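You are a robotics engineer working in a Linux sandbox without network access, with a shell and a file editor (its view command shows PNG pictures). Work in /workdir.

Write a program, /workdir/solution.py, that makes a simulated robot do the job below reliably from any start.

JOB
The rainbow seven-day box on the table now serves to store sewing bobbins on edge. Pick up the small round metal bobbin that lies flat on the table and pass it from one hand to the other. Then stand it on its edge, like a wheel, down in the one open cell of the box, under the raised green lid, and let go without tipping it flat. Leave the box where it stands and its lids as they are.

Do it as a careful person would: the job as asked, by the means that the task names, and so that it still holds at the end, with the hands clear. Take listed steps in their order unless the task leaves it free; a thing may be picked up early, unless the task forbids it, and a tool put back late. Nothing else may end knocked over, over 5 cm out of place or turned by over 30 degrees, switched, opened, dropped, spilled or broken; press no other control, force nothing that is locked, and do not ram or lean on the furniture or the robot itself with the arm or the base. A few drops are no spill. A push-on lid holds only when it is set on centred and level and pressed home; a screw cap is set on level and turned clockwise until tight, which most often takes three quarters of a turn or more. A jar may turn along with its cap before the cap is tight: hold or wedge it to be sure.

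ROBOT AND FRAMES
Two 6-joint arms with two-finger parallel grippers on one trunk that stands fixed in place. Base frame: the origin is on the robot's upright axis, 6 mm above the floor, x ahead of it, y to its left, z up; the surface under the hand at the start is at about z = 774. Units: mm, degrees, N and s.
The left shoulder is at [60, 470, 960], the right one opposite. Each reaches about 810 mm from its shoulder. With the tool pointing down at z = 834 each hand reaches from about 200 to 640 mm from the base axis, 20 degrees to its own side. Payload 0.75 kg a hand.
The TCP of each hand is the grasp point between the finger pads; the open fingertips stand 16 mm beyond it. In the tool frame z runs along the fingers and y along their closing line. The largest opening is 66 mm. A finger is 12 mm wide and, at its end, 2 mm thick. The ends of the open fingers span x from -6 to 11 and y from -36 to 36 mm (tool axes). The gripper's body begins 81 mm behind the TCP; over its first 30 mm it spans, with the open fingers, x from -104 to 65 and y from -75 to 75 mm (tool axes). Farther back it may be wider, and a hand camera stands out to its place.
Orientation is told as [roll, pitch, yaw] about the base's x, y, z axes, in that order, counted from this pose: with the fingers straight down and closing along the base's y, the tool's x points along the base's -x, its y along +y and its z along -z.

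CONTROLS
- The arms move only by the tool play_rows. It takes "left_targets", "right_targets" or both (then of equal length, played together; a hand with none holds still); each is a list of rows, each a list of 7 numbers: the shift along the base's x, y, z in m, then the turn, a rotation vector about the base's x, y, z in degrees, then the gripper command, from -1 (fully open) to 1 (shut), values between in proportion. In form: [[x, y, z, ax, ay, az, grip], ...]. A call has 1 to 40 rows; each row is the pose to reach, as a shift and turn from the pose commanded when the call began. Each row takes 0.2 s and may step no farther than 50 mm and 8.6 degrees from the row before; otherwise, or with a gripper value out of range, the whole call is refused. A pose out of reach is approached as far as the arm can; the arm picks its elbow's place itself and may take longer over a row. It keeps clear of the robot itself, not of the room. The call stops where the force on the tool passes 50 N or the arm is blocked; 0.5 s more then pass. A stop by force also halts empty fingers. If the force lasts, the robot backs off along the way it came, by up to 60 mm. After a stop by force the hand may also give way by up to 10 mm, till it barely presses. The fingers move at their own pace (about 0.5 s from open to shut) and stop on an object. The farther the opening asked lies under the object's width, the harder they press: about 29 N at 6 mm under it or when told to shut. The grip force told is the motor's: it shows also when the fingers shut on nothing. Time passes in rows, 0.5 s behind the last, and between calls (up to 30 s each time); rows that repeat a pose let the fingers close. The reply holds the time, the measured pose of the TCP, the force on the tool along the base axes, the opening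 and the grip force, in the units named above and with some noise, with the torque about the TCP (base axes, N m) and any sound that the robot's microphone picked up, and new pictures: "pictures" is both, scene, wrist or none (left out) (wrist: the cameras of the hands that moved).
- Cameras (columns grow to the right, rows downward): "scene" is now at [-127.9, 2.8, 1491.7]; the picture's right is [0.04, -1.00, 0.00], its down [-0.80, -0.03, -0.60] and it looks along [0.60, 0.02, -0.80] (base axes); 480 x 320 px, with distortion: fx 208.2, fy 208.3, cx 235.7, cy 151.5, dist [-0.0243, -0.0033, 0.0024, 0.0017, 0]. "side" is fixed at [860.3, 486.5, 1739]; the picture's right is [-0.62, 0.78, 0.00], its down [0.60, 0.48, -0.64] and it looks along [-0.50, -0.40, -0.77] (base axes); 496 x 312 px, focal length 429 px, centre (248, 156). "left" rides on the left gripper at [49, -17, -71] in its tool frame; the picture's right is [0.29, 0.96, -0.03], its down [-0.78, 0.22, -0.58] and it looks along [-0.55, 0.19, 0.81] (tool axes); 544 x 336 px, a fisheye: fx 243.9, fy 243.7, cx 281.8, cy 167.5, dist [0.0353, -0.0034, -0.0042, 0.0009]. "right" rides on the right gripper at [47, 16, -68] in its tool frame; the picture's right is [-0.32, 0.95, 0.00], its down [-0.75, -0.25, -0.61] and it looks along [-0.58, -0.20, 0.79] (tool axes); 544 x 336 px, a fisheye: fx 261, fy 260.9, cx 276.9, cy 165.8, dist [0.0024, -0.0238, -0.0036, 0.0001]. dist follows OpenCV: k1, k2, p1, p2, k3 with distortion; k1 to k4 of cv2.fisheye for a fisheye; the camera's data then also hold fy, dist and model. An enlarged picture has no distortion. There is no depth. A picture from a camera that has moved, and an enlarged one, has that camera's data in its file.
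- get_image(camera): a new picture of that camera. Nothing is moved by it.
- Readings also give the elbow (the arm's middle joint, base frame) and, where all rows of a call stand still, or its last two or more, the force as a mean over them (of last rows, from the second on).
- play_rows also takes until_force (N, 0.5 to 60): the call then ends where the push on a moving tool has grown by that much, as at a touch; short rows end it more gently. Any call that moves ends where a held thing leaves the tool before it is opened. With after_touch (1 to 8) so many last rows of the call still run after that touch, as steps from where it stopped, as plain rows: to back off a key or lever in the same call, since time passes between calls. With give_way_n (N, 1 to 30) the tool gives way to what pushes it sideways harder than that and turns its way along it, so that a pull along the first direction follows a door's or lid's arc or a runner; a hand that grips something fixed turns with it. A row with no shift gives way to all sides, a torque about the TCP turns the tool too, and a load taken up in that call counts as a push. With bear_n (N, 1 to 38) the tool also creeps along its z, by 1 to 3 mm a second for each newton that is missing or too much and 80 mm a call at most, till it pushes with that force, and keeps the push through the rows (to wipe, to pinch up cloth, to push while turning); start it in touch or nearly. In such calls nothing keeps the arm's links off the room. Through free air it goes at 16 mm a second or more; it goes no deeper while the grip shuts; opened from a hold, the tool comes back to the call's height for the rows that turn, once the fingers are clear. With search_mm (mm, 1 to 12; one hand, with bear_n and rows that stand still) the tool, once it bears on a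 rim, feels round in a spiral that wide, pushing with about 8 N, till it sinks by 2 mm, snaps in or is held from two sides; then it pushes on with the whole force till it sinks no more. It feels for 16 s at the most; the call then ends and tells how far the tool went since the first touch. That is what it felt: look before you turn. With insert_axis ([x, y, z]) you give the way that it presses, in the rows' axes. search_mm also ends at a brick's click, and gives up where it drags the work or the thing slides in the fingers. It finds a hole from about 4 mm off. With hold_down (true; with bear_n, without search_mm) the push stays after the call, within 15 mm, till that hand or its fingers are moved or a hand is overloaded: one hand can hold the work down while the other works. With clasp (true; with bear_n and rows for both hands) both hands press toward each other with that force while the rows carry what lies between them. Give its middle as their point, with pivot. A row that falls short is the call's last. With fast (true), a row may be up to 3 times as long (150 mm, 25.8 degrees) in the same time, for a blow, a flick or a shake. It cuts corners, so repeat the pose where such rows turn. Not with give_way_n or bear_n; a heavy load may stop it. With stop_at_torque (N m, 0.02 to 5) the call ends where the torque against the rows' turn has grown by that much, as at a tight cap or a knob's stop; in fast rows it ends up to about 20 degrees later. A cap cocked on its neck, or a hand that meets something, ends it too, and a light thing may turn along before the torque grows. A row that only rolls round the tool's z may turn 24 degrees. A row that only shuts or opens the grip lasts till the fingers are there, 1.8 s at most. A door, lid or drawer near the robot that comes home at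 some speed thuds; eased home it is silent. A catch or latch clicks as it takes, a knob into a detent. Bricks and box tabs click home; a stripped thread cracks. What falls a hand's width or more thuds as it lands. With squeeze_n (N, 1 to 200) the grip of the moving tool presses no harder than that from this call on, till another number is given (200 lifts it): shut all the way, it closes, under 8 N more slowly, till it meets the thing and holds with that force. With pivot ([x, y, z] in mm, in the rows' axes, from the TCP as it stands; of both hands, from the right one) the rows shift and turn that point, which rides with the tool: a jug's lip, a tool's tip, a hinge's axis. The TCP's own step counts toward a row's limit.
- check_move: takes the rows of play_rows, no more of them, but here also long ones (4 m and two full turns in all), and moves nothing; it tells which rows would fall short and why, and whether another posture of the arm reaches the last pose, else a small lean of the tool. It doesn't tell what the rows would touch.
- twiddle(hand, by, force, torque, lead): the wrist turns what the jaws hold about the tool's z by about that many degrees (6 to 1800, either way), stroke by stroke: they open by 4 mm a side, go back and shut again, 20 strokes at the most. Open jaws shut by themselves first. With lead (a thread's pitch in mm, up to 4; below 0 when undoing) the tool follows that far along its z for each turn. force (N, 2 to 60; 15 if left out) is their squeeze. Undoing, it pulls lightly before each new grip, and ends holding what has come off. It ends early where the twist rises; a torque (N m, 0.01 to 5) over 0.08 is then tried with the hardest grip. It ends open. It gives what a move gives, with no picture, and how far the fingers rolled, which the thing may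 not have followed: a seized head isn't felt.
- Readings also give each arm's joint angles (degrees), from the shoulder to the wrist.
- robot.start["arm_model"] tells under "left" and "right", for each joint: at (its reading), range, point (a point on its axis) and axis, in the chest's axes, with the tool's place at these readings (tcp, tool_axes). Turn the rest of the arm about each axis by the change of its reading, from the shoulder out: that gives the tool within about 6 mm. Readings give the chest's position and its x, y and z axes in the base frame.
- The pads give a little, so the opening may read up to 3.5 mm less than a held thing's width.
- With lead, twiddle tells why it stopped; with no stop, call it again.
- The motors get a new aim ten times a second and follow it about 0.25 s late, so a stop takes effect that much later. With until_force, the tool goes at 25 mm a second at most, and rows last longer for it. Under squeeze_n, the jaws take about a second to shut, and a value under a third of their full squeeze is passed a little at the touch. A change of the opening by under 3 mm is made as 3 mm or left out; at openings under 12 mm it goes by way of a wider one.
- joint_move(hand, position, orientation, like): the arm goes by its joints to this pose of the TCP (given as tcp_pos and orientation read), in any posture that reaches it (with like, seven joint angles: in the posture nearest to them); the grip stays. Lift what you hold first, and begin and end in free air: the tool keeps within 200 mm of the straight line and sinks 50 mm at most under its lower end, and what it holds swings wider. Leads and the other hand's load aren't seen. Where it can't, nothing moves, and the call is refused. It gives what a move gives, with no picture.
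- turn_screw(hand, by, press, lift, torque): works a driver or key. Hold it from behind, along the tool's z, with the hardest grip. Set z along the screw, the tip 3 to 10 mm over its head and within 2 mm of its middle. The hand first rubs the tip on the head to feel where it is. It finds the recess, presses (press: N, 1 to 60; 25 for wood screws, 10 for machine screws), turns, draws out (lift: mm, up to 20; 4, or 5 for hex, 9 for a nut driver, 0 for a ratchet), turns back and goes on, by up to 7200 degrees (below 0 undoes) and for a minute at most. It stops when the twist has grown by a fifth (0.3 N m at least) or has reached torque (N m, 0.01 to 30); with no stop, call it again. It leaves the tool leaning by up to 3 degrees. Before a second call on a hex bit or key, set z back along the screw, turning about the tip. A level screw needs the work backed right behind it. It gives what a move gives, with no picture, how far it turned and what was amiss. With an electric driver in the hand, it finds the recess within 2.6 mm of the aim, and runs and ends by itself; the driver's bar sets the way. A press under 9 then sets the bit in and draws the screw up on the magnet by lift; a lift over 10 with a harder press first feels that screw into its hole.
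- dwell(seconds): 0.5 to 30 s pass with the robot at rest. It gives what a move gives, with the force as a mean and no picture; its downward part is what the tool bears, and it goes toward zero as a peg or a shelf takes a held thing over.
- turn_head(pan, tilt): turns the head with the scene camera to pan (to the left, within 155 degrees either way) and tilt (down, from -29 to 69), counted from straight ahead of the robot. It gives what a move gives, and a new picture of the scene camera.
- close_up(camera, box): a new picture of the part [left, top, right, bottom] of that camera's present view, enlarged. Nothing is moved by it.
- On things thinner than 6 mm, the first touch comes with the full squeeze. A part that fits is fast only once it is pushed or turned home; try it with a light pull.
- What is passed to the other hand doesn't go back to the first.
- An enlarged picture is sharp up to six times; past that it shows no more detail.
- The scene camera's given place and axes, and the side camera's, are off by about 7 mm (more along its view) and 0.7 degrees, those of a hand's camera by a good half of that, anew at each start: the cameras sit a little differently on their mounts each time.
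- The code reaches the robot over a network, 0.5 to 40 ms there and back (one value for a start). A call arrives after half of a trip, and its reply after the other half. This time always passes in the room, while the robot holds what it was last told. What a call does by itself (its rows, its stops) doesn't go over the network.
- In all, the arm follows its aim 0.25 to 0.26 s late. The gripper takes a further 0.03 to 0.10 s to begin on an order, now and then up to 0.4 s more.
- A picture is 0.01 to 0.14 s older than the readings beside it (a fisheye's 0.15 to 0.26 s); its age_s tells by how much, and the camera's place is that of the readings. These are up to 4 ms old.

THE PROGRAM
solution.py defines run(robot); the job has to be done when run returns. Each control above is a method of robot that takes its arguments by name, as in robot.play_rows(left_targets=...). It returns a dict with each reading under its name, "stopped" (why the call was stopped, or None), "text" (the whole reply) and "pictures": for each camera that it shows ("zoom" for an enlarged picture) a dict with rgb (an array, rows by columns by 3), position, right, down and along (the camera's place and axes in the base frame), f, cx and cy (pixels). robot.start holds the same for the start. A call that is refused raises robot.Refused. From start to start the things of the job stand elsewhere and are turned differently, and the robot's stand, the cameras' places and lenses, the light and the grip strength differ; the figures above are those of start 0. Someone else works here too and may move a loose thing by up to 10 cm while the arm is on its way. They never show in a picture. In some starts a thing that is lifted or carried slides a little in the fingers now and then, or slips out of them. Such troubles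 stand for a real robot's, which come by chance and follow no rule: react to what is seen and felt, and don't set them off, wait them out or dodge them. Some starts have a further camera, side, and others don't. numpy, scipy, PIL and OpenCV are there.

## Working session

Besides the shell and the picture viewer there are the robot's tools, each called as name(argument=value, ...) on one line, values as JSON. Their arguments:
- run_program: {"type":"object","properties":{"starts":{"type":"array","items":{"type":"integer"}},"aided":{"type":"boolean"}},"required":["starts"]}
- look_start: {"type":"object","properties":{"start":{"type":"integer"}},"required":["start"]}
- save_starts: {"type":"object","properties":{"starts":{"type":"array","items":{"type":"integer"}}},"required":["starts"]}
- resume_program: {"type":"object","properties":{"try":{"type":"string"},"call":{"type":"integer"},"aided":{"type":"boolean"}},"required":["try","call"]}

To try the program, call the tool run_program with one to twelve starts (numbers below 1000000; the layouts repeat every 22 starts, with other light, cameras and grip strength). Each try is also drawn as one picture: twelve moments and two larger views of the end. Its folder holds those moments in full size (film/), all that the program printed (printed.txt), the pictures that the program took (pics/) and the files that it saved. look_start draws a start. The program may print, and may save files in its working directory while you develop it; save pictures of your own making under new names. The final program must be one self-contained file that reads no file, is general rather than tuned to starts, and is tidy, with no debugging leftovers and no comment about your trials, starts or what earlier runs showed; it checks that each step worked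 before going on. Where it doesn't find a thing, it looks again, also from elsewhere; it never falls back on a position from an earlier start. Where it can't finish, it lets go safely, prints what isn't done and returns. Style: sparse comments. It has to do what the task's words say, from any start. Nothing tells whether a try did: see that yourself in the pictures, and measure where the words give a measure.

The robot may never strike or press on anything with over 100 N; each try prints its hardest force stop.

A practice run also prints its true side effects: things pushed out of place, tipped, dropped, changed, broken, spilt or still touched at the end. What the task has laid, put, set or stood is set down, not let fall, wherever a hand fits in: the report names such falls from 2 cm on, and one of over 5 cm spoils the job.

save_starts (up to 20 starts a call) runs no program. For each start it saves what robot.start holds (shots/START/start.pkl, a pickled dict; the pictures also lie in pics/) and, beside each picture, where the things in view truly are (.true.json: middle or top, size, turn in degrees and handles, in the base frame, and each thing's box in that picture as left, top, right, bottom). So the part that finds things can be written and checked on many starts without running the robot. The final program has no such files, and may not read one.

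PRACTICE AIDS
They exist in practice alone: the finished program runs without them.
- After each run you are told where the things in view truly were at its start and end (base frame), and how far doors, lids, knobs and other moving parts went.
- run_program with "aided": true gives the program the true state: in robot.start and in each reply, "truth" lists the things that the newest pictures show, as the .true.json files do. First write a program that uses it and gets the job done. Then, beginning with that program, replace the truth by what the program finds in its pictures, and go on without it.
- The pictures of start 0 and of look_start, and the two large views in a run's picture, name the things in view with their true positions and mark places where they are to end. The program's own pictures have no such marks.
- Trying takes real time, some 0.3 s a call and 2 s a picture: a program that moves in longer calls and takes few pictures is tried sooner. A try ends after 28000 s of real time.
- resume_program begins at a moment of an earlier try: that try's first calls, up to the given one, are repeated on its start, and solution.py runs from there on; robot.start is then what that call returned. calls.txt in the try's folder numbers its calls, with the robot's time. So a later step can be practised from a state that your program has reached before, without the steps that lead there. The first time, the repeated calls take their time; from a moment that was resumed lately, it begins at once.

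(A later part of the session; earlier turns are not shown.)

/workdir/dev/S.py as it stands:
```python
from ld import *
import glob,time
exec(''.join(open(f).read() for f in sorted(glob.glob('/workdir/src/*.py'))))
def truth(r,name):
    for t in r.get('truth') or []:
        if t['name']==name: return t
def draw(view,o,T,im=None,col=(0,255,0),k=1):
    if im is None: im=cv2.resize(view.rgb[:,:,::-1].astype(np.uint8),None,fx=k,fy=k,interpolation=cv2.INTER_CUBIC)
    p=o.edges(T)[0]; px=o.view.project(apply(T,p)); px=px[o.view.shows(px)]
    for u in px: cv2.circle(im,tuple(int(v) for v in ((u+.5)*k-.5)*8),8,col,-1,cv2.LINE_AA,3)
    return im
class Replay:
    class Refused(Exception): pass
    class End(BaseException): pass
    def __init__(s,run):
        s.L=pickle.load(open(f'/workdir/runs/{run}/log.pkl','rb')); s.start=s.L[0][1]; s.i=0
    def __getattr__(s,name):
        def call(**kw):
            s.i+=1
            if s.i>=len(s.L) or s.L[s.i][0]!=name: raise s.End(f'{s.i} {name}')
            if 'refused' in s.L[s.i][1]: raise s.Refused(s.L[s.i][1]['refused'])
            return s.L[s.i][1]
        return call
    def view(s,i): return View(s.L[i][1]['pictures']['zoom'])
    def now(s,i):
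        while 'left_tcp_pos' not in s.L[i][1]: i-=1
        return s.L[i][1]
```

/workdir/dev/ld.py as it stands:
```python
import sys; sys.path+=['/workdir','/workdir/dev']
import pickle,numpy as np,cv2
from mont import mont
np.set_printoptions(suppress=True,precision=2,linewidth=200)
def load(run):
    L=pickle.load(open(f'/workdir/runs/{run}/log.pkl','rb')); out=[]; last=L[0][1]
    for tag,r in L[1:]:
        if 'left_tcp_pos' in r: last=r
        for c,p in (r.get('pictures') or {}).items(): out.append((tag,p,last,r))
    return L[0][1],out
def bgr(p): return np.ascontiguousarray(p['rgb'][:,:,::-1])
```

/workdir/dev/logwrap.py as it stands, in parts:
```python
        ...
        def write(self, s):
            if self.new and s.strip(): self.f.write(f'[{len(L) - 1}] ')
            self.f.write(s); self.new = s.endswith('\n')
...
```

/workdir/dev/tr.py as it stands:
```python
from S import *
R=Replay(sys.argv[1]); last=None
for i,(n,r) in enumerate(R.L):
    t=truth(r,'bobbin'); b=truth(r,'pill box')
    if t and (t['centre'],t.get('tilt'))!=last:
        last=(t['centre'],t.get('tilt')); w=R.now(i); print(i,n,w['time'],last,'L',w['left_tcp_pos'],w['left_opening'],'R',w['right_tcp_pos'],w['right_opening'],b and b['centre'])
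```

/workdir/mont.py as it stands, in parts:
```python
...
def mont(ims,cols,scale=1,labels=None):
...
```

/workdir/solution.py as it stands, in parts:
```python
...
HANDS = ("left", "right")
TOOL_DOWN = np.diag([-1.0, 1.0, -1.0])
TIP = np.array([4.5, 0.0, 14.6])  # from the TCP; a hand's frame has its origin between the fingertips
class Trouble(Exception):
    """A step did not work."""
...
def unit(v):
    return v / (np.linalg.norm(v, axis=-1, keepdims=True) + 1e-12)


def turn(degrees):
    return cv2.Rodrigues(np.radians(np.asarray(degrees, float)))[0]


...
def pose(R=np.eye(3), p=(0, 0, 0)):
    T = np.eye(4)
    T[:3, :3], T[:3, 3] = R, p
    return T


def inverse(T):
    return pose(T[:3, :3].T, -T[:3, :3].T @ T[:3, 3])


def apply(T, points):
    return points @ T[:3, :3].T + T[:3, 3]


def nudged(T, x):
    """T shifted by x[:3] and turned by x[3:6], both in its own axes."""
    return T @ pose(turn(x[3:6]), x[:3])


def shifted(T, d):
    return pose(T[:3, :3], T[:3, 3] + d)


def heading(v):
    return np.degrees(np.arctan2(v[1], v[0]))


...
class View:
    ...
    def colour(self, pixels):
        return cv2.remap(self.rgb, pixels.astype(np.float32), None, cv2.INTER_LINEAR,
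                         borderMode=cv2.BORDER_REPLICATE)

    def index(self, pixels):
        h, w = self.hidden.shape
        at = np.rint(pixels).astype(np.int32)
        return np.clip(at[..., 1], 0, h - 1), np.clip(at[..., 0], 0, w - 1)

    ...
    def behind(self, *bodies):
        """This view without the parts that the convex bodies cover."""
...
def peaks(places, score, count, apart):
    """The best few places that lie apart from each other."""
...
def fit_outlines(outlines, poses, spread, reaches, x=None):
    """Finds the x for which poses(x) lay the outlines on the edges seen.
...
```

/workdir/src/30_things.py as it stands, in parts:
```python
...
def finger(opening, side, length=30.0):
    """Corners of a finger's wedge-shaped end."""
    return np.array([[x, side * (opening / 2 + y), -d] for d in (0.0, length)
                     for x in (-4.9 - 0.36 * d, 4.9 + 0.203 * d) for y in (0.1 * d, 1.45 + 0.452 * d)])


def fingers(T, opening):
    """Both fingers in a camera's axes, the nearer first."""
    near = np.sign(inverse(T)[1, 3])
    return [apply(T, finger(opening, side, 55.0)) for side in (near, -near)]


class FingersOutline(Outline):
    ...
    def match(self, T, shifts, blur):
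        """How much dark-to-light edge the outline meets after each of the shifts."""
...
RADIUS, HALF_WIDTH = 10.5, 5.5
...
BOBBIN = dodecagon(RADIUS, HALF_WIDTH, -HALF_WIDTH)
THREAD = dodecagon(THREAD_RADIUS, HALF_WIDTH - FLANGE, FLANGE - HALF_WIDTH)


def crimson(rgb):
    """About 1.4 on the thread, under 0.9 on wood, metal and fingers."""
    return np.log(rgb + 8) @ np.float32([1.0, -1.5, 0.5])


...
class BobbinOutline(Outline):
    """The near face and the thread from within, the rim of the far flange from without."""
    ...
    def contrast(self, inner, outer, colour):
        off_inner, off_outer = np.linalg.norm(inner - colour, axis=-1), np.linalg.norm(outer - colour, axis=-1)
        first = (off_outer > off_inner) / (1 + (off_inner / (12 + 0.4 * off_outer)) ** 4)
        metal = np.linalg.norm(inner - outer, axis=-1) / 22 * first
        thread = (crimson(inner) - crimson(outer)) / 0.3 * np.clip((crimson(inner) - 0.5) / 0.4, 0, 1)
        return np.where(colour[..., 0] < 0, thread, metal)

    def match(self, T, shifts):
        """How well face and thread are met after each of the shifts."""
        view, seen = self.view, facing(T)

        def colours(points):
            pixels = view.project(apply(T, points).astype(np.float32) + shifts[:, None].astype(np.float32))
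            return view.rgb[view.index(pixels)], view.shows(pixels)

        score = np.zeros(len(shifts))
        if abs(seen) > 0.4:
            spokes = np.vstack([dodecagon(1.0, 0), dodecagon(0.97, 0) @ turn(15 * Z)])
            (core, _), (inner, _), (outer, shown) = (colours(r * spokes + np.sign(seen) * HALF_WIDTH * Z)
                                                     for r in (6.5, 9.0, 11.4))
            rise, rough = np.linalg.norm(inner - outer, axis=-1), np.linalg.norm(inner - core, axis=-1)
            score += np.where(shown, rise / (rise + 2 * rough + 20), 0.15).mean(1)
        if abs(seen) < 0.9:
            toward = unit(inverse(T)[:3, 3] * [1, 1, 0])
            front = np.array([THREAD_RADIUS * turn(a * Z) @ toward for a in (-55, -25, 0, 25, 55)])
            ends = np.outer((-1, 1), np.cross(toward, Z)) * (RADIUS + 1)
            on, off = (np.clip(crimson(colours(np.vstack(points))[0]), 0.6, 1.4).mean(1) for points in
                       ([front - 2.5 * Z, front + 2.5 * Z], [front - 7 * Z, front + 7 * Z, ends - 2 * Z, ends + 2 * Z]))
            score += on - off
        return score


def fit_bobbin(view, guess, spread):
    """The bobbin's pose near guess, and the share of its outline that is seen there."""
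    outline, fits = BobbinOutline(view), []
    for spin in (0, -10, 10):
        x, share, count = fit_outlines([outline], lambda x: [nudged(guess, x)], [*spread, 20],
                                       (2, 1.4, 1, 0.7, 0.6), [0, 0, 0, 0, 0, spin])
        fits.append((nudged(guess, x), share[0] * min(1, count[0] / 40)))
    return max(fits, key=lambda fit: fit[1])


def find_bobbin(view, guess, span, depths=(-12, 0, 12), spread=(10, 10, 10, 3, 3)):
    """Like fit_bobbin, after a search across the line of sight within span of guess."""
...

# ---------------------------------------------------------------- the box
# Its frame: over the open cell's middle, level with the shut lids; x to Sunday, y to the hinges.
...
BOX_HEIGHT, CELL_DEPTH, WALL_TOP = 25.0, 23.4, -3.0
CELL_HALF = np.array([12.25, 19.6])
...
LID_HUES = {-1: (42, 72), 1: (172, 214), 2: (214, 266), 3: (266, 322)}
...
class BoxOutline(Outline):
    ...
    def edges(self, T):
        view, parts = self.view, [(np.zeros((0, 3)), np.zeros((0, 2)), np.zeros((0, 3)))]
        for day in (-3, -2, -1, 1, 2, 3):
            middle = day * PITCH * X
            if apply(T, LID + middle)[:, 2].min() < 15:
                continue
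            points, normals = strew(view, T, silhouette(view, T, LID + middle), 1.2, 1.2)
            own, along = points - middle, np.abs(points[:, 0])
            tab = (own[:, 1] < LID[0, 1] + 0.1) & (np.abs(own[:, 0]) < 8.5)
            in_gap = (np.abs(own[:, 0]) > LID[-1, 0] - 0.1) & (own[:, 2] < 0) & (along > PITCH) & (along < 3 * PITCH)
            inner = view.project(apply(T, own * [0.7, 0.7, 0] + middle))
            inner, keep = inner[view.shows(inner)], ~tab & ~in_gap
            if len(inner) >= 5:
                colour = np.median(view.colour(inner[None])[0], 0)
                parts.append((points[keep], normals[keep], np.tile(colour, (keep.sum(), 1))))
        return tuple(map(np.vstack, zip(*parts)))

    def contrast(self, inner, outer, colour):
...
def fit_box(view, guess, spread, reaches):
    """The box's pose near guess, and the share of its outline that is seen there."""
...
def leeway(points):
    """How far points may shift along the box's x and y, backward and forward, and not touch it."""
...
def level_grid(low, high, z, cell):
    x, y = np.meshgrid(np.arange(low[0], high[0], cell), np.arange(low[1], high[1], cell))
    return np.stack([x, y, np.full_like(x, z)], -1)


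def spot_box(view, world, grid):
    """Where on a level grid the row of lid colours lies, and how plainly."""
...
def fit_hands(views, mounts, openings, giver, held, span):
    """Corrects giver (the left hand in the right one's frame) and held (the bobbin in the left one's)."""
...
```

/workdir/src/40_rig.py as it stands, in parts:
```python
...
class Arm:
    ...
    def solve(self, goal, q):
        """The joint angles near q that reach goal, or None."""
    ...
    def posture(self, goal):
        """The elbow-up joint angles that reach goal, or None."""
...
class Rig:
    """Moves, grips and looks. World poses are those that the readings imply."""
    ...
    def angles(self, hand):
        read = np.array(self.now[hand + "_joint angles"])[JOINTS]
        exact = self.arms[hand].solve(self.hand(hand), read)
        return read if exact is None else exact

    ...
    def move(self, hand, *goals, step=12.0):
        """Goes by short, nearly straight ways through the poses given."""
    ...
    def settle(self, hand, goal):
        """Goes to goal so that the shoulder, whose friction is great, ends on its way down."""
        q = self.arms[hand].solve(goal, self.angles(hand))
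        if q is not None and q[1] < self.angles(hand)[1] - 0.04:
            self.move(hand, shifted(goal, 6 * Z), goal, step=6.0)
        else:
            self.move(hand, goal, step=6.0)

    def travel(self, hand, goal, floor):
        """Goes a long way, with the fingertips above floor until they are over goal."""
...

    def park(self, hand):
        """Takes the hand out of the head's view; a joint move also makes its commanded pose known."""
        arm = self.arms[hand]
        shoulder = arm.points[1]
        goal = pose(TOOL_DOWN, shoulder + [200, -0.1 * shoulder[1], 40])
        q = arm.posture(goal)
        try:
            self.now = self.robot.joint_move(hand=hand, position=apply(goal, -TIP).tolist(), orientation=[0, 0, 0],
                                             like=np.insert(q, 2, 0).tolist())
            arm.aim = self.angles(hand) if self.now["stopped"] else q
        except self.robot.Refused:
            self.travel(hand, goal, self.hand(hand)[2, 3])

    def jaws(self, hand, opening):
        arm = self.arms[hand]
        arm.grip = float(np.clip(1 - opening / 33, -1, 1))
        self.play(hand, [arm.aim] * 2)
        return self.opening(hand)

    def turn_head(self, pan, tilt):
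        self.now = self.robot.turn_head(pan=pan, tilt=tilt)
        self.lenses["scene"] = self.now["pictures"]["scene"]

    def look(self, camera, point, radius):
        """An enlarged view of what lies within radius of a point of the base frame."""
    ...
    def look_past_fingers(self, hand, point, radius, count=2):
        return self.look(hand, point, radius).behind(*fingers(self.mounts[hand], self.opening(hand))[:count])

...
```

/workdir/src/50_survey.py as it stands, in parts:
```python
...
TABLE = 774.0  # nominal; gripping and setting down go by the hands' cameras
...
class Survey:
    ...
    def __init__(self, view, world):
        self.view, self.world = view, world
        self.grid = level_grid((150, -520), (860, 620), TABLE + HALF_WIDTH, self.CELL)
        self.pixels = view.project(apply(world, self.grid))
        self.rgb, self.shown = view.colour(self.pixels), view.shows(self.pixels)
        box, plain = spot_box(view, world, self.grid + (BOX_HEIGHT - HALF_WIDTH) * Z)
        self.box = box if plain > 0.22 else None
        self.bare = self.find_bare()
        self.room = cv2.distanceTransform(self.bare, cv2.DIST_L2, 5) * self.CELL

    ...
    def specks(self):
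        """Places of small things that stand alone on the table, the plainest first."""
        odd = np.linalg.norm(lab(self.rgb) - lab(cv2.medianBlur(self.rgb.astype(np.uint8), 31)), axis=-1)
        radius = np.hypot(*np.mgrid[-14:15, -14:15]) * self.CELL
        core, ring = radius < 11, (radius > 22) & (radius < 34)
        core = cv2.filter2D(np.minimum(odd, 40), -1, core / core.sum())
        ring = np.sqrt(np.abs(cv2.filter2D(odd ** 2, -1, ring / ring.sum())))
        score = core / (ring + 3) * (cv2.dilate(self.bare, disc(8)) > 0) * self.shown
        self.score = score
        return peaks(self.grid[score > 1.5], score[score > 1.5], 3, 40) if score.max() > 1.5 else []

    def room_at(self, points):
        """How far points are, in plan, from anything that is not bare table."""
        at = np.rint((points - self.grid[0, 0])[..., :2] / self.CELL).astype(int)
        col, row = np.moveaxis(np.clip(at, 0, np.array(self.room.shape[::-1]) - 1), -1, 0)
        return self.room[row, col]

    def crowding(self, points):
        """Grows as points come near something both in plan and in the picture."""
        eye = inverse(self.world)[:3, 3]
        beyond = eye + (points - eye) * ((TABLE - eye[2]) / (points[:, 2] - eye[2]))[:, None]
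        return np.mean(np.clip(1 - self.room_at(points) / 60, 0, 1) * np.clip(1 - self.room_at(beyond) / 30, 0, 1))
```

```bash
cd /workdir && cat > dev/show.py <<'EOF'
from S import *
ims=[];lab_=[]
for a in sys.argv[2:]:
    if '_' in a: R=Replay(a); tag=a; continue
    im=bgr(R.L[int(a)][1]['pictures']['zoom']); k=int(sys.argv[1])/im.shape[1]
    ims.append(cv2.resize(im,None,fx=k,fy=k,interpolation=cv2.INTER_AREA)); lab_.append(tag+' '+a)
cv2.imwrite('/workdir/v/a.png',mont(ims,min(len(ims),1600//int(sys.argv[1])),1,lab_))
EOF
cd dev; python3 show.py 390 009_start9 38 58 59 62 66 70 75 81 82 84 87 90; python3 tr.py 009_start9 | tail -8
```

```text
65 play_rows 88.6 ([389.0, 10.0, 894.0], 97) L [265.9, 422.2, 1010.5] 49.7 R [386.1, 3.1, 913.0] 9.9 [378.0, -8.0, 794.0]
67 play_rows 93.3 ([380.0, -2.0, 885.0], 94) L [265.9, 422.2, 1010.5] 49.7 R [383.2, -5.7, 904.1] 9.9 [378.0, -8.0, 794.0]
68 play_rows 96.8 ([376.0, -7.0, 874.0], 90) L [265.9, 422.2, 1010.5] 49.7 R [380.7, -14.2, 893.1] 9.9 [378.0, -8.0, 794.0]
71 play_rows 99.2 ([376.0, -6.0, 838.0], 90) L [265.9, 422.2, 1010.5] 49.7 R [381.5, -13.9, 857.8] 9.9 [378.0, -8.0, 794.0]
74 play_rows 100.9 ([378.0, -8.0, 823.0], 90) L [265.9, 422.2, 1010.5] 49.7 R [383.2, -15.5, 842.1] 9.9 [378.0, -8.0, 794.0]
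77 play_rows 102.5 ([376.0, -7.0, 811.0], 90) L [265.9, 422.2, 1010.5] 49.7 R [380.9, -14.0, 831.1] 9.9 [378.0, -8.0, 794.0]
80 play_rows 104.2 ([377.0, -5.0, 797.0], 90) L [265.9, 422.2, 1010.5] 49.7 R [382.3, -12.5, 816.9] 9.9 [378.0, -7.0, 794.0]
83 play_rows 106.0 ([377.0, -6.0, 797.0], 90) L [265.9, 422.2, 1010.5] 49.7 R [382.1, -12.4, 816.7] 19.8 [378.0, -7.0, 794.0]
```

View /workdir/v/a.png

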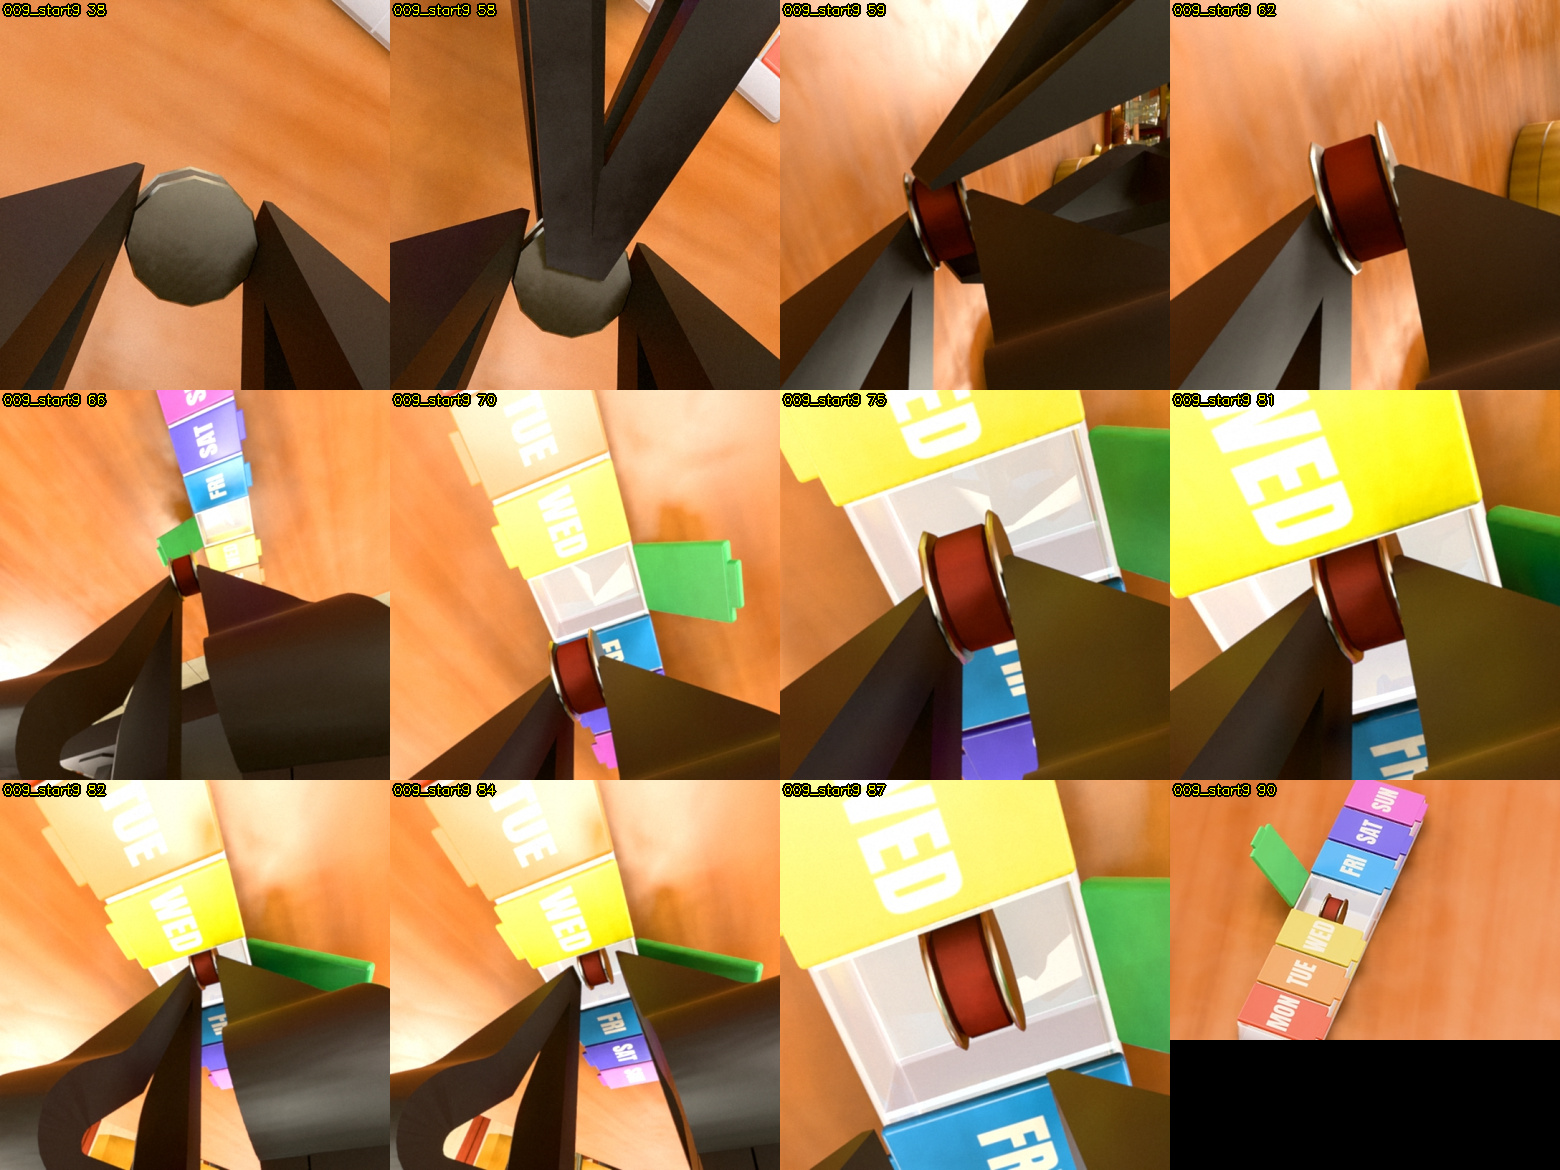

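```bash
cd /workdir && python3 - <<'EOF'
p='/workdir/src/30_things.py'; s=open(p).read()
s=s.replace('''    """About 1.4 on the thread, under 0.9 on wood, metal and fingers."""''','''    """Higher on the thread than on wood, metal and fingers, whatever the light."""''')
s=s.replace("np.clip((crimson(inner) - 0.5) / 0.4, 0, 1)","np.clip((crimson(inner) - 0.3) / 0.35, 0, 1)")
s=s.replace("0.6, 1.4).mean(1)","0.3, 1.4).mean(1)")
a=s.index("def fit_bobbin("); b=s.index("# ---------------------------------------------------------------- the box")
s=s[:a]+'''def find_bobbin(view, guess, span, spread):
    """The bobbin's pose within span of guess, and the share of its outline that is seen there."""
    outline, sight = BobbinOutline(view), unit(guess[:3, 3])
    steps, across = np.linspace(-span, span, 2 * min(span, 70) + 1), unit(np.cross(Y, sight))
    depths = 0.07 * np.linalg.norm(guess[:3, 3]) * np.array([0, -1, 1] if spread[2] > 5 else [0])
    shifts = np.array(list(itertools.product(steps, steps, depths))) @ [across, np.cross(sight, across), sight]
    fits = []
    for shift in peaks(shifts, outline.match(guess, shifts), 2 + span // 50, 8):
        for spin in (0, -0.5, 0.5):
            near = shifted(guess, shift)
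            x, share, count = fit_outlines([outline], lambda x: [nudged(near, x)], spread, (2, 1.4, 1, 0.7, 0.7),
                                           [0, 0, 0, 0, 0, spin * spread[5]])
            fits.append((nudged(near, x), share[0] * min(1, count[0] / 40)))
    return max(fits, key=lambda fit: fit[1])


def find_resting_bobbin(view, flat, span):
    """Like find_bobbin, whether it lies as in flat or stands on its edge."""
    best = find_bobbin(view, flat, span, [10, 10, 10, 3, 3, 20])
    for yaw in range(0, 180, 20) if best[1] < 0.7 else ():
        fit = find_bobbin(view, flat @ pose(turn(yaw * Z) @ ON_EDGE), span, [10, 12, 5, 3, 12, 20])
        best = max(best, fit, key=lambda fit: fit[1])
    return best


def lies_flat(bobbin):
    return abs(bobbin[2, 2]) > 0.7


def levelled(bobbin):
    R = turn(heading(bobbin[:, 0]) * Z) if lies_flat(bobbin) else turn((heading(bobbin[:, 2]) + 90) * Z) @ ON_EDGE
    return pose(R, bobbin[:3, 3])


'''+s[b:]
s=s.replace('''FLANGE - HALF_WIDTH)

''','''FLANGE - HALF_WIDTH)
ON_EDGE = turn(90 * X)

''',1)
s=s.replace('''                colour = np.median(view.colour(inner[None])[0], 0)
                parts.append((points[keep], normals[keep], np.tile(colour, (keep.sum(), 1))))''','''                colour = np.median(view.colour(inner[None])[0], 0)
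                hue = cv2.cvtColor(colour[None, None] / 255, cv2.COLOR_RGB2HSV)[0, 0, 0]
                low, high = LID_HUES.get(day, (0, 360))
                parts.append((points[keep], normals[keep], np.tile(colour * (low - 12 < hue < high + 12), (keep.sum(), 1))))''')
open(p,'w').write(s)

p='/workdir/src/40_rig.py'; s=open(p).read()
a=s.index("    def park("); b=s.index("    def jaws(")
s=s[:a]+'''    def within_reach(self, hand, goal):
        """goal, drawn in toward the shoulder as far as the arm needs."""
        arm = self.arms[hand]
        inward = unit((arm.points[1] - goal[:3, 3]) * [1, 1, 0])
        for back in range(0, 150, 10):
            q = arm.posture(shifted(goal, back * inward))
            if q is not None and q[2] > 28:
                return shifted(goal, back * inward)
        return goal

    def park(self, hand, floor=None):
        """Takes the hand out of the head's view; the joint move also makes its commanded pose known."""
        arm = self.arms[hand]
        shoulder = arm.points[1]
        goal = pose(TOOL_DOWN, shoulder + [200, -0.1 * shoulder[1], 40])
        q = arm.posture(goal)
        if np.array_equal(q, arm.aim):
            return
        if floor is not None:
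            self.travel(hand, goal, floor)
        try:
            self.now = self.robot.joint_move(hand=hand, position=apply(goal, -TIP).tolist(), orientation=[0, 0, 0],
                                             like=np.insert(q, 2, 0).tolist())
            arm.aim = self.angles(hand) if self.now["stopped"] else q
        except self.robot.Refused:
            self.travel(hand, goal, self.hand(hand)[2, 3])

'''+s[b:]
open(p,'w').write(s)
p='/workdir/src/50_survey.py'; s=open(p).read()
s=s.replace("        self.score = score\n","        self.score = score  # DEV\n")
s=s.replace('''        self.view, self.world = view, world
''','''        self.eye = inverse(world)[:3, 3]
''').replace('''        eye = inverse(self.world)[:3, 3]
''','''        eye = self.eye
''').replace("self.pixels","pixels")
open(p,'w').write(s)
EOF
cat > src/60_job.py <<'EOF'


# ---------------------------------------------------------------- the job

BODY = np.array(list(itertools.product((-108, -50, 0, 60), (-75, 0, 75), (-96, -130))), float)
CLEAR, CARRY = TABLE + 200, TABLE + 125  # fingertip heights: over all that stands about, and with the bobbin
PASSING = {"left": turn(-45 * X) @ turn(90 * Z) @ TOOL_DOWN, "right": turn(65 * X) @ TOOL_DOWN}
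RIM_SEAT = np.array([-2.5, 0.0, -2.8])  # the bobbin's middle in a hand that holds it by the rim


def strain(q):
    """Grows as a posture nears full stretch, a straight wrist or the end of the wrist's roll."""
    return (max(0, 55 - q[2]) / 15) ** 2 + (max(0, 25 - q[4]) / 12) ** 2 + (max(0, abs(q[5]) - 158) / 6) ** 2


def cheapest(options, otherwise):
    if not options:
        raise Trouble(otherwise)
    return min(options, key=lambda option: option[0])


def standing_pose(R, held):
    """The hand's pose in the box's frame with the bobbin on the floor, its play there, and how far it may open."""
    wheel = apply(held, BOBBIN) @ R.T
    down = (-CELL_DEPTH - wheel[:, 2].min()) * Z
    ends = np.array([finger(2 * HALF_WIDTH, side, 50.0) for side in (1, -1)])
    edges = np.linspace(ends[:, :4], ends[:, 4:], 101).reshape(-1, 3)
    low, high = leeway(np.vstack([wheel, edges @ R.T]) + down)
    opening = min(2 * HALF_WIDTH + 0.75 * (high - low)[np.abs(R[:2, 1]).argmax()], 20)
    return pose(R, down + [*(low + high) / 2, 0]), (high - low) / 2, opening


def taking_pose(giver, held, short):
    """Where the right hand has the bobbin's faces between its tips, so much short of the middle."""
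    bobbin = giver @ held
    axis = bobbin[:3, 2] * np.sign(bobbin[:3, 2] @ PASSING["right"][:, 1])
    along = unit(np.cross(giver[:3, 1], axis))
    along *= np.sign(along @ PASSING["right"][:, 2])
    return pose(np.stack([np.cross(axis, along), axis, along], 1), bobbin[:3, 3] - short * along)


class Job:
    def __init__(self, robot):
        self.rig = Rig(robot)
        self.survey = self.box = self.last_place = None
        self.table = TABLE
        self.calibrated = set()
        self.holder = self.held = None  # the hand that has the bobbin, and the bobbin's pose in it
        self.passed = False

    def work(self):
        """Goes on from wherever the bobbin is now."""
        while not self.holder:
            self.look_over_table()
            self.ready_right_camera()
            hand, bobbin = self.search()
            if self.passed and self.stands_in_cell(hand, bobbin):
                return
            self.pick_up(hand, bobbin)
            if hand == "right" or not lies_flat(bobbin):
                raise Trouble("the bobbin has first to be laid flat where the left hand reaches it")
        if self.holder == "left":
            self.pass_over()
        self.stand_in_cell()

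    def regroup(self):
        """After a trouble: draws the hands back, and lays the bobbin down unless it has been passed over."""
        if self.holder and not self.has_width(self.holder, self.grip_width()):
            self.let_go_of_bobbin()
        for hand in sorted(HANDS, key=lambda hand: hand == self.holder):
            self.withdraw(hand)
        if self.holder and self.grip_width() > 2 * HALF_WIDTH:
            self.lay_down()

    def finish(self):
        if self.holder:
            self.lay_down()
        for hand in HANDS:
            self.rig.park(hand, CLEAR)

    def withdraw(self, hand):
        rig = self.rig
        T = rig.hand(hand)
        if T[2, 3] < CLEAR - 30:
            if hand != self.holder:
                rig.jaws(hand, max(rig.opening(hand), 14) + 3)
            rig.move(hand, *(rig.within_reach(hand, T @ pose(p=-back * Z))
                             for back in (15, 35, max(70, CARRY - T[2, 3]))))

    def grip_width(self):
        return 2 * (HALF_WIDTH if abs(self.held[1, 2]) > 0.7 else RADIUS)

    def has_width(self, hand, width):
        return width - 5 < self.rig.opening(hand) < width + 2

    def let_go_of_bobbin(self):
        self.last_place = np.r_[self.rig.hand(self.holder)[:2, 3], self.table + HALF_WIDTH]
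        self.holder = self.held = None

    def check_width(self):
        if not self.has_width(self.holder, self.grip_width()):
            raise Trouble(f"the bobbin is not in the {self.holder} hand")

    # ------------------------------------------------------------ looking

    def look_over_table(self):
        rig = self.rig
        for hand in HANDS:
            if hand != self.holder:
                rig.park(hand, CLEAR if self.survey else None)
        for pan, side in ((4, 60), (-15, -160), (25, 280)):
            rig.turn_head(pan, 50)
            self.survey = Survey(rig.look("scene", np.array([440, side, TABLE]), 370), rig.world("scene"))
            if self.survey.box is not None:
                self.box = self.survey.box
                return
        raise Trouble("the box is not in sight")

    def calibrate(self, hand):
        mount = self.rig.mounts[hand]  # DEV
        if hand not in self.calibrated and self.rig.calibrate(hand, (12, 48)):
            self.calibrated.add(hand)
            print("calibrated", hand, (inverse(mount) @ self.rig.mounts[hand])[:3, 3])  # DEV

    def ready_right_camera(self):
        if "right" not in self.calibrated:
            over_table = pose(turn(45 * X) @ TOOL_DOWN, self.free_spot() - 40 * Y)
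            self.rig.travel("right", self.rig.within_reach("right", over_table), CLEAR)
            self.calibrate("right")
            self.rig.park("right", CLEAR)

    def free_spot(self):
        """A place at carrying height that both hands reach, with bare table all round."""
        spots = level_grid((330, 0), (481, 171), CARRY, 10.0).reshape(-1, 3)
        off_middle = np.linalg.norm(spots[:, :2] - [400, 80], axis=1)
        for spot in spots[np.argsort(0.3 * off_middle - np.minimum(self.survey.room_at(spots), 130))]:
            postures = [self.rig.arms[hand].posture(pose(PASSING[hand], spot)) for hand in HANDS]
            if all(q is not None and strain(q) == 0 for q in postures):
                return spot
        raise Trouble("there is no place where both hands meet")

    def search(self):
        """The bobbin's pose, and the hand whose camera has seen it."""
        rig = self.rig
        places = [(place, 45) for place in self.survey.specks()]
        print("specks", [(p, self.survey.score[tuple(((p - self.survey.grid[0, 0])[1::-1] / 2.5).astype(int))]) for p, _ in places])  # DEV
        likely = [(place, 120) for place in (self.last_place, self.box[:3, 3] - 10 * Z) if place is not None]
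        for place, span in places[:1] + likely + places[1:]:
            for hand in HANDS:
                options = self.grip_attitudes(hand, place, range(0, 360, 10))
                if not options:
                    continue
                R = min(options, key=lambda option: option[0])[1]
                rig.travel(hand, rig.within_reach(hand, pose(R, place - 190 * R[:, 2])), CLEAR)
                self.calibrate(hand)
                rig.jaws(hand, 66)
                view, world = rig.look_past_fingers(hand, place, span + 25), rig.world(hand)
                T, share = find_resting_bobbin(view, world @ pose(p=place), span)
                print("search", hand, (inverse(world) @ T)[:3, 3], (inverse(world) @ T)[:3, 2], share)  # DEV
                bobbin = levelled(inverse(world) @ T)
                if share > 0.5 and self.grip_attitudes(hand, bobbin[:3, 3], self.grip_headings(bobbin)):
                    return hand, bobbin
                rig.park(hand, CLEAR)
        raise Trouble("the bobbin is nowhere to be seen within reach")

    # ------------------------------------------------------------ picking up and laying down

    @staticmethod
    def grip_headings(bobbin):
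        """The directions square to closing lines that meet two flats of the rim."""
        if lies_flat(bobbin):
            return heading(bobbin[:, 0]) + np.arange(0, 360, 30)
        return heading(bobbin[:, 2]) + np.array([0, 180])

    def grip_attitudes(self, hand, place, headings):
        """Costs and attitudes that reach place with the camera over it."""
        arm, options, roll = self.rig.arms[hand], [], self.rig.angles(hand)[5]
        outward = unit((place - arm.points[1]) * [1, 1, 0])
        for yaw, lean in itertools.product(headings, (20, 25, 30)):
            R = turn(yaw * Z) @ turn(-lean * Y) @ turn(180 * Z) @ TOOL_DOWN
            q = arm.posture(pose(R, place))
            if q is not None and q[2] > 28 and arm.solve(pose(R, place - 100 * R[:, 2]), q) is not None:
                cost = strain(q) + 30 * self.survey.crowding(apply(pose(R, place), BODY))
                options.append((cost - outward @ turn(yaw * Z)[:, 0] + abs(q[5] - roll) / 100 + lean / 8, R))
        return options

    def pick_up(self, hand, bobbin):
        rig = self.rig
        _, R = min(self.grip_attitudes(hand, bobbin[:3, 3], self.grip_headings(bobbin)), key=lambda option: option[0])
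        rig.jaws(hand, 42)
        rig.travel(hand, pose(R, bobbin[:3, 3] - 80 * R[:, 2]), rig.hand(hand)[2, 3])
        for back in (None, 25) + (0,) * 5:
            if back is not None:
                rig.settle(hand, pose(R, bobbin[:3, 3] - R @ (RIM_SEAT + back * Z)))
            view, world = rig.look_past_fingers(hand, bobbin[:3, 3], 36), rig.world(hand)
            T, share = find_bobbin(view, world @ levelled(bobbin), 14, [10, 10, 10, 3, 3, 20])
            if share < 0.45:
                raise Trouble("the bobbin is no longer where it was seen")
            bobbin = inverse(world) @ T
            off = bobbin[:3, 3] - apply(rig.hand(hand), RIM_SEAT)
            print("bobbin", bobbin[:3, 3], np.round(share, 2), "off", off, np.round(rig.angles(hand)))  # DEV
            if np.hypot(*off[:2]) < 2.5 and abs(off[2]) < 2.2:
                break
        if np.linalg.norm(off) > 5:
            raise Trouble("the fingers do not settle round the bobbin")
        self.table = apply(levelled(bobbin), BOBBIN)[:, 2].min()
        self.holder, self.held = hand, inverse(rig.hand(hand)) @ bobbin
        rig.jaws(hand, 0)
        self.check_width()
        T = rig.hand(hand)
        rig.move(hand, shifted(T, 15 * Z), T @ pose(p=-90 * Z))
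        self.check_rim_grip()

    def check_rim_grip(self):
        rig, hand = self.rig, self.holder
        self.check_width()
        view, fits = rig.look_past_fingers(hand, rig.hand(hand)[:3, 3], 30), []
        for swing in (0, -25, 25, -50, 50):
            guess = pose(turn(swing * Y) @ self.held[:3, :3], self.held[:3, 3])
            fits.append(find_bobbin(view, rig.mounts[hand] @ guess, 8, [5, 5, 3, 6, 6, 20]))
            if fits[-1][1] > 0.7:
                break
        T, share = max(fits, key=lambda fit: fit[1])
        if share > 0.5:
            self.held = inverse(rig.mounts[hand]) @ T
        print("held", rig.opening(hand), self.held[:3, 3], self.held[:3, 2], share)  # DEV

    def lay_down(self):
        """Sets the bobbin on bare table, as nearly flat as the hand's body allows."""
        rig, hand = self.rig, self.holder
        place, options = np.r_[self.free_spot()[:2], self.table], []
        for yaw, lean in itertools.product(range(0, 360, 20), range(-30, 26, 5)):
            R = turn(yaw * Z) @ turn(lean * Y) @ TOOL_DOWN
            q = rig.arms[hand].posture(pose(R, place))
            if q is not None:
                cost = strain(q) + 30 * self.survey.crowding(apply(pose(R, place), BODY)) + abs(lean) / 100
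                options.append((cost + abs(q[5] - rig.arms[hand].aim[5]) / 200 - 15 * abs(R[2] @ self.held[:3, 2]), R))
        _, R = cheapest(options, "there is no place to lay the bobbin down")
        place[2] -= (apply(self.held, BOBBIN) @ R[2]).min()
        rig.travel(hand, rig.within_reach(hand, pose(R, place + 40 * Z)), CARRY)
        for height in (15, 8, 4, 0, -4):
            rig.settle(hand, pose(R, place + height * Z))
            print("lay", height, rig.hand(hand)[:3, 3] - place)  # DEV
            if height < 15 and rig.hand(hand)[2, 3] > place[2] + height + 3.5:
                break
        rig.jaws(hand, 40)
        self.let_go_of_bobbin()
        self.withdraw(hand)

    # ------------------------------------------------------------ from the left hand to the right

    def see_hands(self, giver, span):
        """The left hand's pose in terms of the right arm's readings, and whether it was seen."""
        rig = self.rig
        taker = rig.hand("left") @ inverse(giver) @ rig.hand("right")
        ends = np.array([apply(taker, -20 * Z), apply(rig.hand("left"), self.held[:3, 3])])
        views = (rig.look("left", ends.mean(0), np.linalg.norm(ends[0] - ends[1]) / 2 + 18 + span / 2),
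                 rig.look("right", apply(giver, -8 * Z), 32 + span))
        between, held, share = fit_hands(views, [rig.mounts[h] for h in HANDS], [rig.opening(h) for h in HANDS],
                                         inverse(rig.hand("right")) @ giver, self.held, span)
        print("hands", share, (rig.hand("right") @ between)[:3, 3] - rig.hand("left")[:3, 3], held[:3, 3], held[:3, 2])  # DEV
        if np.sort(share)[1:].mean() < 0.5:
            return giver, False
        self.held = held
        return rig.hand("right") @ between, True

    def pass_over(self):
        rig = self.rig
        short = min((1.0, 4.0), key=lambda short: self.plan_stand(pose(ON_EDGE, short * Z))[0] + short / 2)
        rig.travel("left", pose(PASSING["left"], self.free_spot()), CARRY)
        self.check_rim_grip()
        giver = rig.hand("left")
        if abs((giver @ self.held)[:3, 2] @ PASSING["right"][:, 1]) < np.cos(np.radians(28)):
            raise Trouble("the bobbin has swung round in the left hand")
        rig.jaws("right", 34)
        rig.travel("right", taking_pose(giver, self.held, 90), CLEAR)
        for back, span in ((55, 35), (26, 8), (12, 5)) + ((0, 5),) * 6:
            rig.settle("right", taking_pose(giver, self.held, short + back))
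            self.check_width()
            giver, seen = self.see_hands(giver, span)
            if not seen:
                raise Trouble("the hands do not see each other")
            off = (inverse(taking_pose(giver, self.held, short)) @ rig.hand("right"))[:3, 3]
            print(" off", off, short, np.round(rig.angles("right")))  # DEV
            if (np.abs(off) < [1.8, 2.0, 1.5]).all():
                break
        if (np.abs(off) > [3.5, 4.0, 3.0]).any():
            raise Trouble("the right fingers do not settle round the bobbin")
        error = giver @ inverse(rig.hand("left"))
        rig.jaws("right", 0)
        if not self.has_width("right", 2 * HALF_WIDTH):
            raise Trouble("the right hand has not got the bobbin by its faces")
        giver, _ = self.see_hands(error @ rig.hand("left"), 5)
        self.holder, self.held = "right", inverse(rig.hand("right")) @ giver @ self.held
        print("taken", rig.opening("right"), self.held[:3, 3], self.held[:3, 2])  # DEV
        if rig.jaws("left", 50) < 2 * RADIUS + 10:
            raise Trouble("the left hand has not let go")
        rig.move("left", rig.hand("left") @ pose(p=[-8, 0, -25]), rig.hand("left") @ pose(p=[-10, 0, -80]))
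        self.check_face_grip()
        self.passed = True

    def check_face_grip(self):
        rig, mount = self.rig, self.rig.mounts["right"]
        self.check_width()
        view, before = rig.look_past_fingers("right", rig.hand("right")[:3, 3], 28, 1), mount @ self.held
        T, share = find_bobbin(view, before, 8, [3, 3, 0.5, 1.5, 1.5, 6])
        slide, sight = T[:3, 3] - before[:3, 3], unit(before[:3, 3])
        sideways = slide - (slide @ sight) * sight
        print("in right", rig.opening("right"), (inverse(mount) @ T)[:3, 3], np.round([np.linalg.norm(sideways), slide @ sight, share], 2))  # DEV
        # Seen edge on, its distance is told far less well than its direction.
        if share > 0.4 and np.linalg.norm(sideways) > 0.6:
            limit = 2 * np.linalg.norm(sideways)
            self.held = inverse(mount) @ shifted(before, sideways + np.clip(slide @ sight, -limit, limit) * sight)

    # ------------------------------------------------------------ into the cell

    def plan_stand(self, held):
        """The cost and the attitude, in the box's frame, of the easiest way to stand the bobbin in the cell."""
        arm, options, best = self.rig.arms["right"], [], (np.inf, None)
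        for yaw, lean, cant in itertools.product((0, 90, 180, 270), range(-30, 31, 5), range(-15, 16, 3)):
            T, play, opening = standing_pose(turn(yaw * Z) @ turn(cant * X) @ turn(lean * Y) @ TOOL_DOWN, held)
            eye = (T @ inverse(self.rig.mounts["right"]))[:3, 3]
            sight = 8 * max(0, (eye[1] - CELL_HALF[1]) / eye[2] - 0.25) + 0.3 * (eye[0] < 0)
            tight = np.sum(np.maximum(2.5 - play, 0) ** 2) + (max(0, 17 - opening) / 2) ** 2
            options.append((tight + sight + (cant / 9) ** 2 + (lean / 25) ** 2, T))
        for cost, T in sorted(options, key=lambda option: option[0]):
            q = arm.posture(self.box @ T) if cost < best[0] else None
            if q is not None and arm.solve(shifted(self.box @ T, 50 * Z), q) is not None:
                cost += strain(q) + abs(q[5] - arm.aim[5]) / 500
                best = min(best, (cost, T[:3, :3]), key=lambda option: option[0])
        if best[1] is None:
            raise Trouble("the right hand cannot reach into the cell")
        return best

    def see_box(self, hand, anew):
        rig, box = self.rig, self.box
        view, world = rig.look_past_fingers(hand, box[:3, 3], 150 if anew else 70), rig.world(hand)
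        if self.holder:
            view = view.behind(apply(rig.mounts[hand] @ self.held, BOBBIN))
        if anew:
            box, _ = spot_box(view, world, level_grid(box[:3, 3] - 160, box[:3, 3] + 160, box[2, 3], 2.0))
            T, share = fit_box(view, world @ box, [20, 20, 20, 3, 3, 8], (6, 5, 4, 3, 2, 1.5, 1, 1))
        else:
            T, share = fit_box(view, world @ box, [5, 5, 5, 0.5, 0.5, 2], (4, 3, 2, 1.5, 1, 1))
        print("box", (inverse(world) @ T)[:3, 3], (inverse(world) @ T)[:3, 2], np.round([heading((inverse(world) @ T)[:3, 0]), share], 2))  # DEV
        if share > 0.45:
            self.box = inverse(world) @ T
        return share > 0.45

    def go_over_cell(self, height):
        cost, R = self.plan_stand(self.held)
        print("plan", np.round(cost, 2), R[:, 0], R[:, 2], standing_pose(R, self.held)[1:])  # DEV
        over = self.rig.within_reach("right", shifted(self.box @ pose(R), height * Z))
        self.rig.travel("right", over, CARRY)
        self.check_width()
        return R

    def find_cell(self):
        for height in (100, 180):
            self.go_over_cell(height)
            if self.see_box("right", anew=True):
                return
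        aside = pose(turn(25 * X) @ TOOL_DOWN, [270, -60, CARRY - 30])
        self.rig.travel("right", aside, CARRY)
        self.look_over_table()
        raise Trouble("the box was not where it had been seen")

    def lower_to(self, R, height):
        """Takes the bobbin so high over the cell's floor; gives how far off it is seen, and its play."""
        rig = self.rig
        rig.settle("right", self.box @ shifted(standing_pose(R, self.held)[0], height * Z))
        self.check_face_grip() if height > CELL_DEPTH else self.check_width()
        if not self.see_box("right", anew=False) and height > CELL_DEPTH:
            raise Trouble("the box is no longer where it was seen")
        stand, play, _ = standing_pose(R, self.held)
        off = (inverse(self.box) @ rig.hand("right"))[:3, 3] - stand[:3, 3]
        print(" off", off, play, np.round(rig.angles("right")))  # DEV
        return off, play

    def stand_in_cell(self):
        rig = self.rig
        rig.park("left", CLEAR)
        self.find_cell()
        self.check_face_grip()
        R = self.go_over_cell(65)
        if not self.see_box("right", anew=False):
            raise Trouble("the box is no longer where it was seen")
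        for height in (45, 34, 31, 29, 28):
            off, play = self.lower_to(R, height)
            if height < 45 and (np.abs(off[:2]) < np.maximum(0.6 * play, 1.0)).all():
                break
        for height in (16, 6, -1.5, -3, -4.5):
            if off[2] > RADIUS and (np.abs(off[:2]) > play + 2).any():
                raise Trouble("the bobbin does not line up with the cell")
            off, play = self.lower_to(R, height)
            if height < 0 and off[2] < 1.5:
                break
        if off[2] > 5:
            raise Trouble("the bobbin does not go down to the cell's floor")
        bobbin = inverse(self.box) @ rig.hand("right") @ self.held  # DEV
        print("release", bobbin[:3, 3], bobbin[:3, 2])  # DEV
        rig.jaws("right", max(standing_pose(R, self.held)[2], rig.opening("right") + 3.2))
        self.let_go_of_bobbin()
        T = rig.hand("right")
        rig.move("right", shifted(T, 12 * self.box[:3, 2]), shifted(T, 30 * self.box[:3, 2]),
                 rig.within_reach("right", shifted(T, 95 * Z)), step=8.0)
        rig.jaws("right", 66)
        middle = apply(self.box, (RADIUS - CELL_DEPTH) * Z)
        view, world = rig.look_past_fingers("right", middle, 36), rig.world("right")
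        T, share = find_resting_bobbin(view, world @ pose(self.box[:3, :3], middle), 14)
        print("check", (inverse(world @ self.box) @ T)[:3, 3], (inverse(world @ self.box) @ T)[:3, 2], share)  # DEV
        if share < 0.4 or not self.stands_in_cell("right", inverse(world) @ T):
            raise Trouble("the bobbin is not seen standing in the cell")

    def stands_in_cell(self, hand, bobbin):
        if lies_flat(bobbin) or np.linalg.norm(bobbin[:3, 3] - self.box[:3, 3]) > 60:
            return False
        self.see_box(hand, anew=True)
        place = apply(inverse(self.box), bobbin[:3, 3])
        print("stands", place)  # DEV
        return (np.abs(place[:2]) < CELL_HALF - 3).all() and place[2] < 0


def run(robot):
    job, left_undone = Job(robot), None
    for _ in range(8):
        try:
            if left_undone:
                print(f"Going on after a trouble: {left_undone}.")
                job.regroup()
            job.work()
            left_undone = None
            break
        except (Trouble, robot.Refused) as trouble:
            left_undone = trouble
    try:
        if left_undone:
            job.regroup()
        job.finish()
    except (Trouble, robot.Refused) as trouble:
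        print(f"The hands could not be put away: {trouble}.")
    if left_undone:
        print(f"Not done: the bobbin has not been stood in the open cell, because {left_undone}.")
    else:
        print("The bobbin was passed from the left hand to the right and stands on its edge in the open cell.")
EOF
cat > build.sh <<'EOF'
#!/bin/sh
cd /workdir
if [ "$1" = final ]; then cat src/*.py | grep -v '# DEV$' > solution.py; else cat src/*.py $1 dev/logwrap.py > solution.py; fi
python3 -B -c "import solution" && wc -l solution.py
EOF
chmod +x build.sh; ./build.sh
```

```text
1277 solution.py
```

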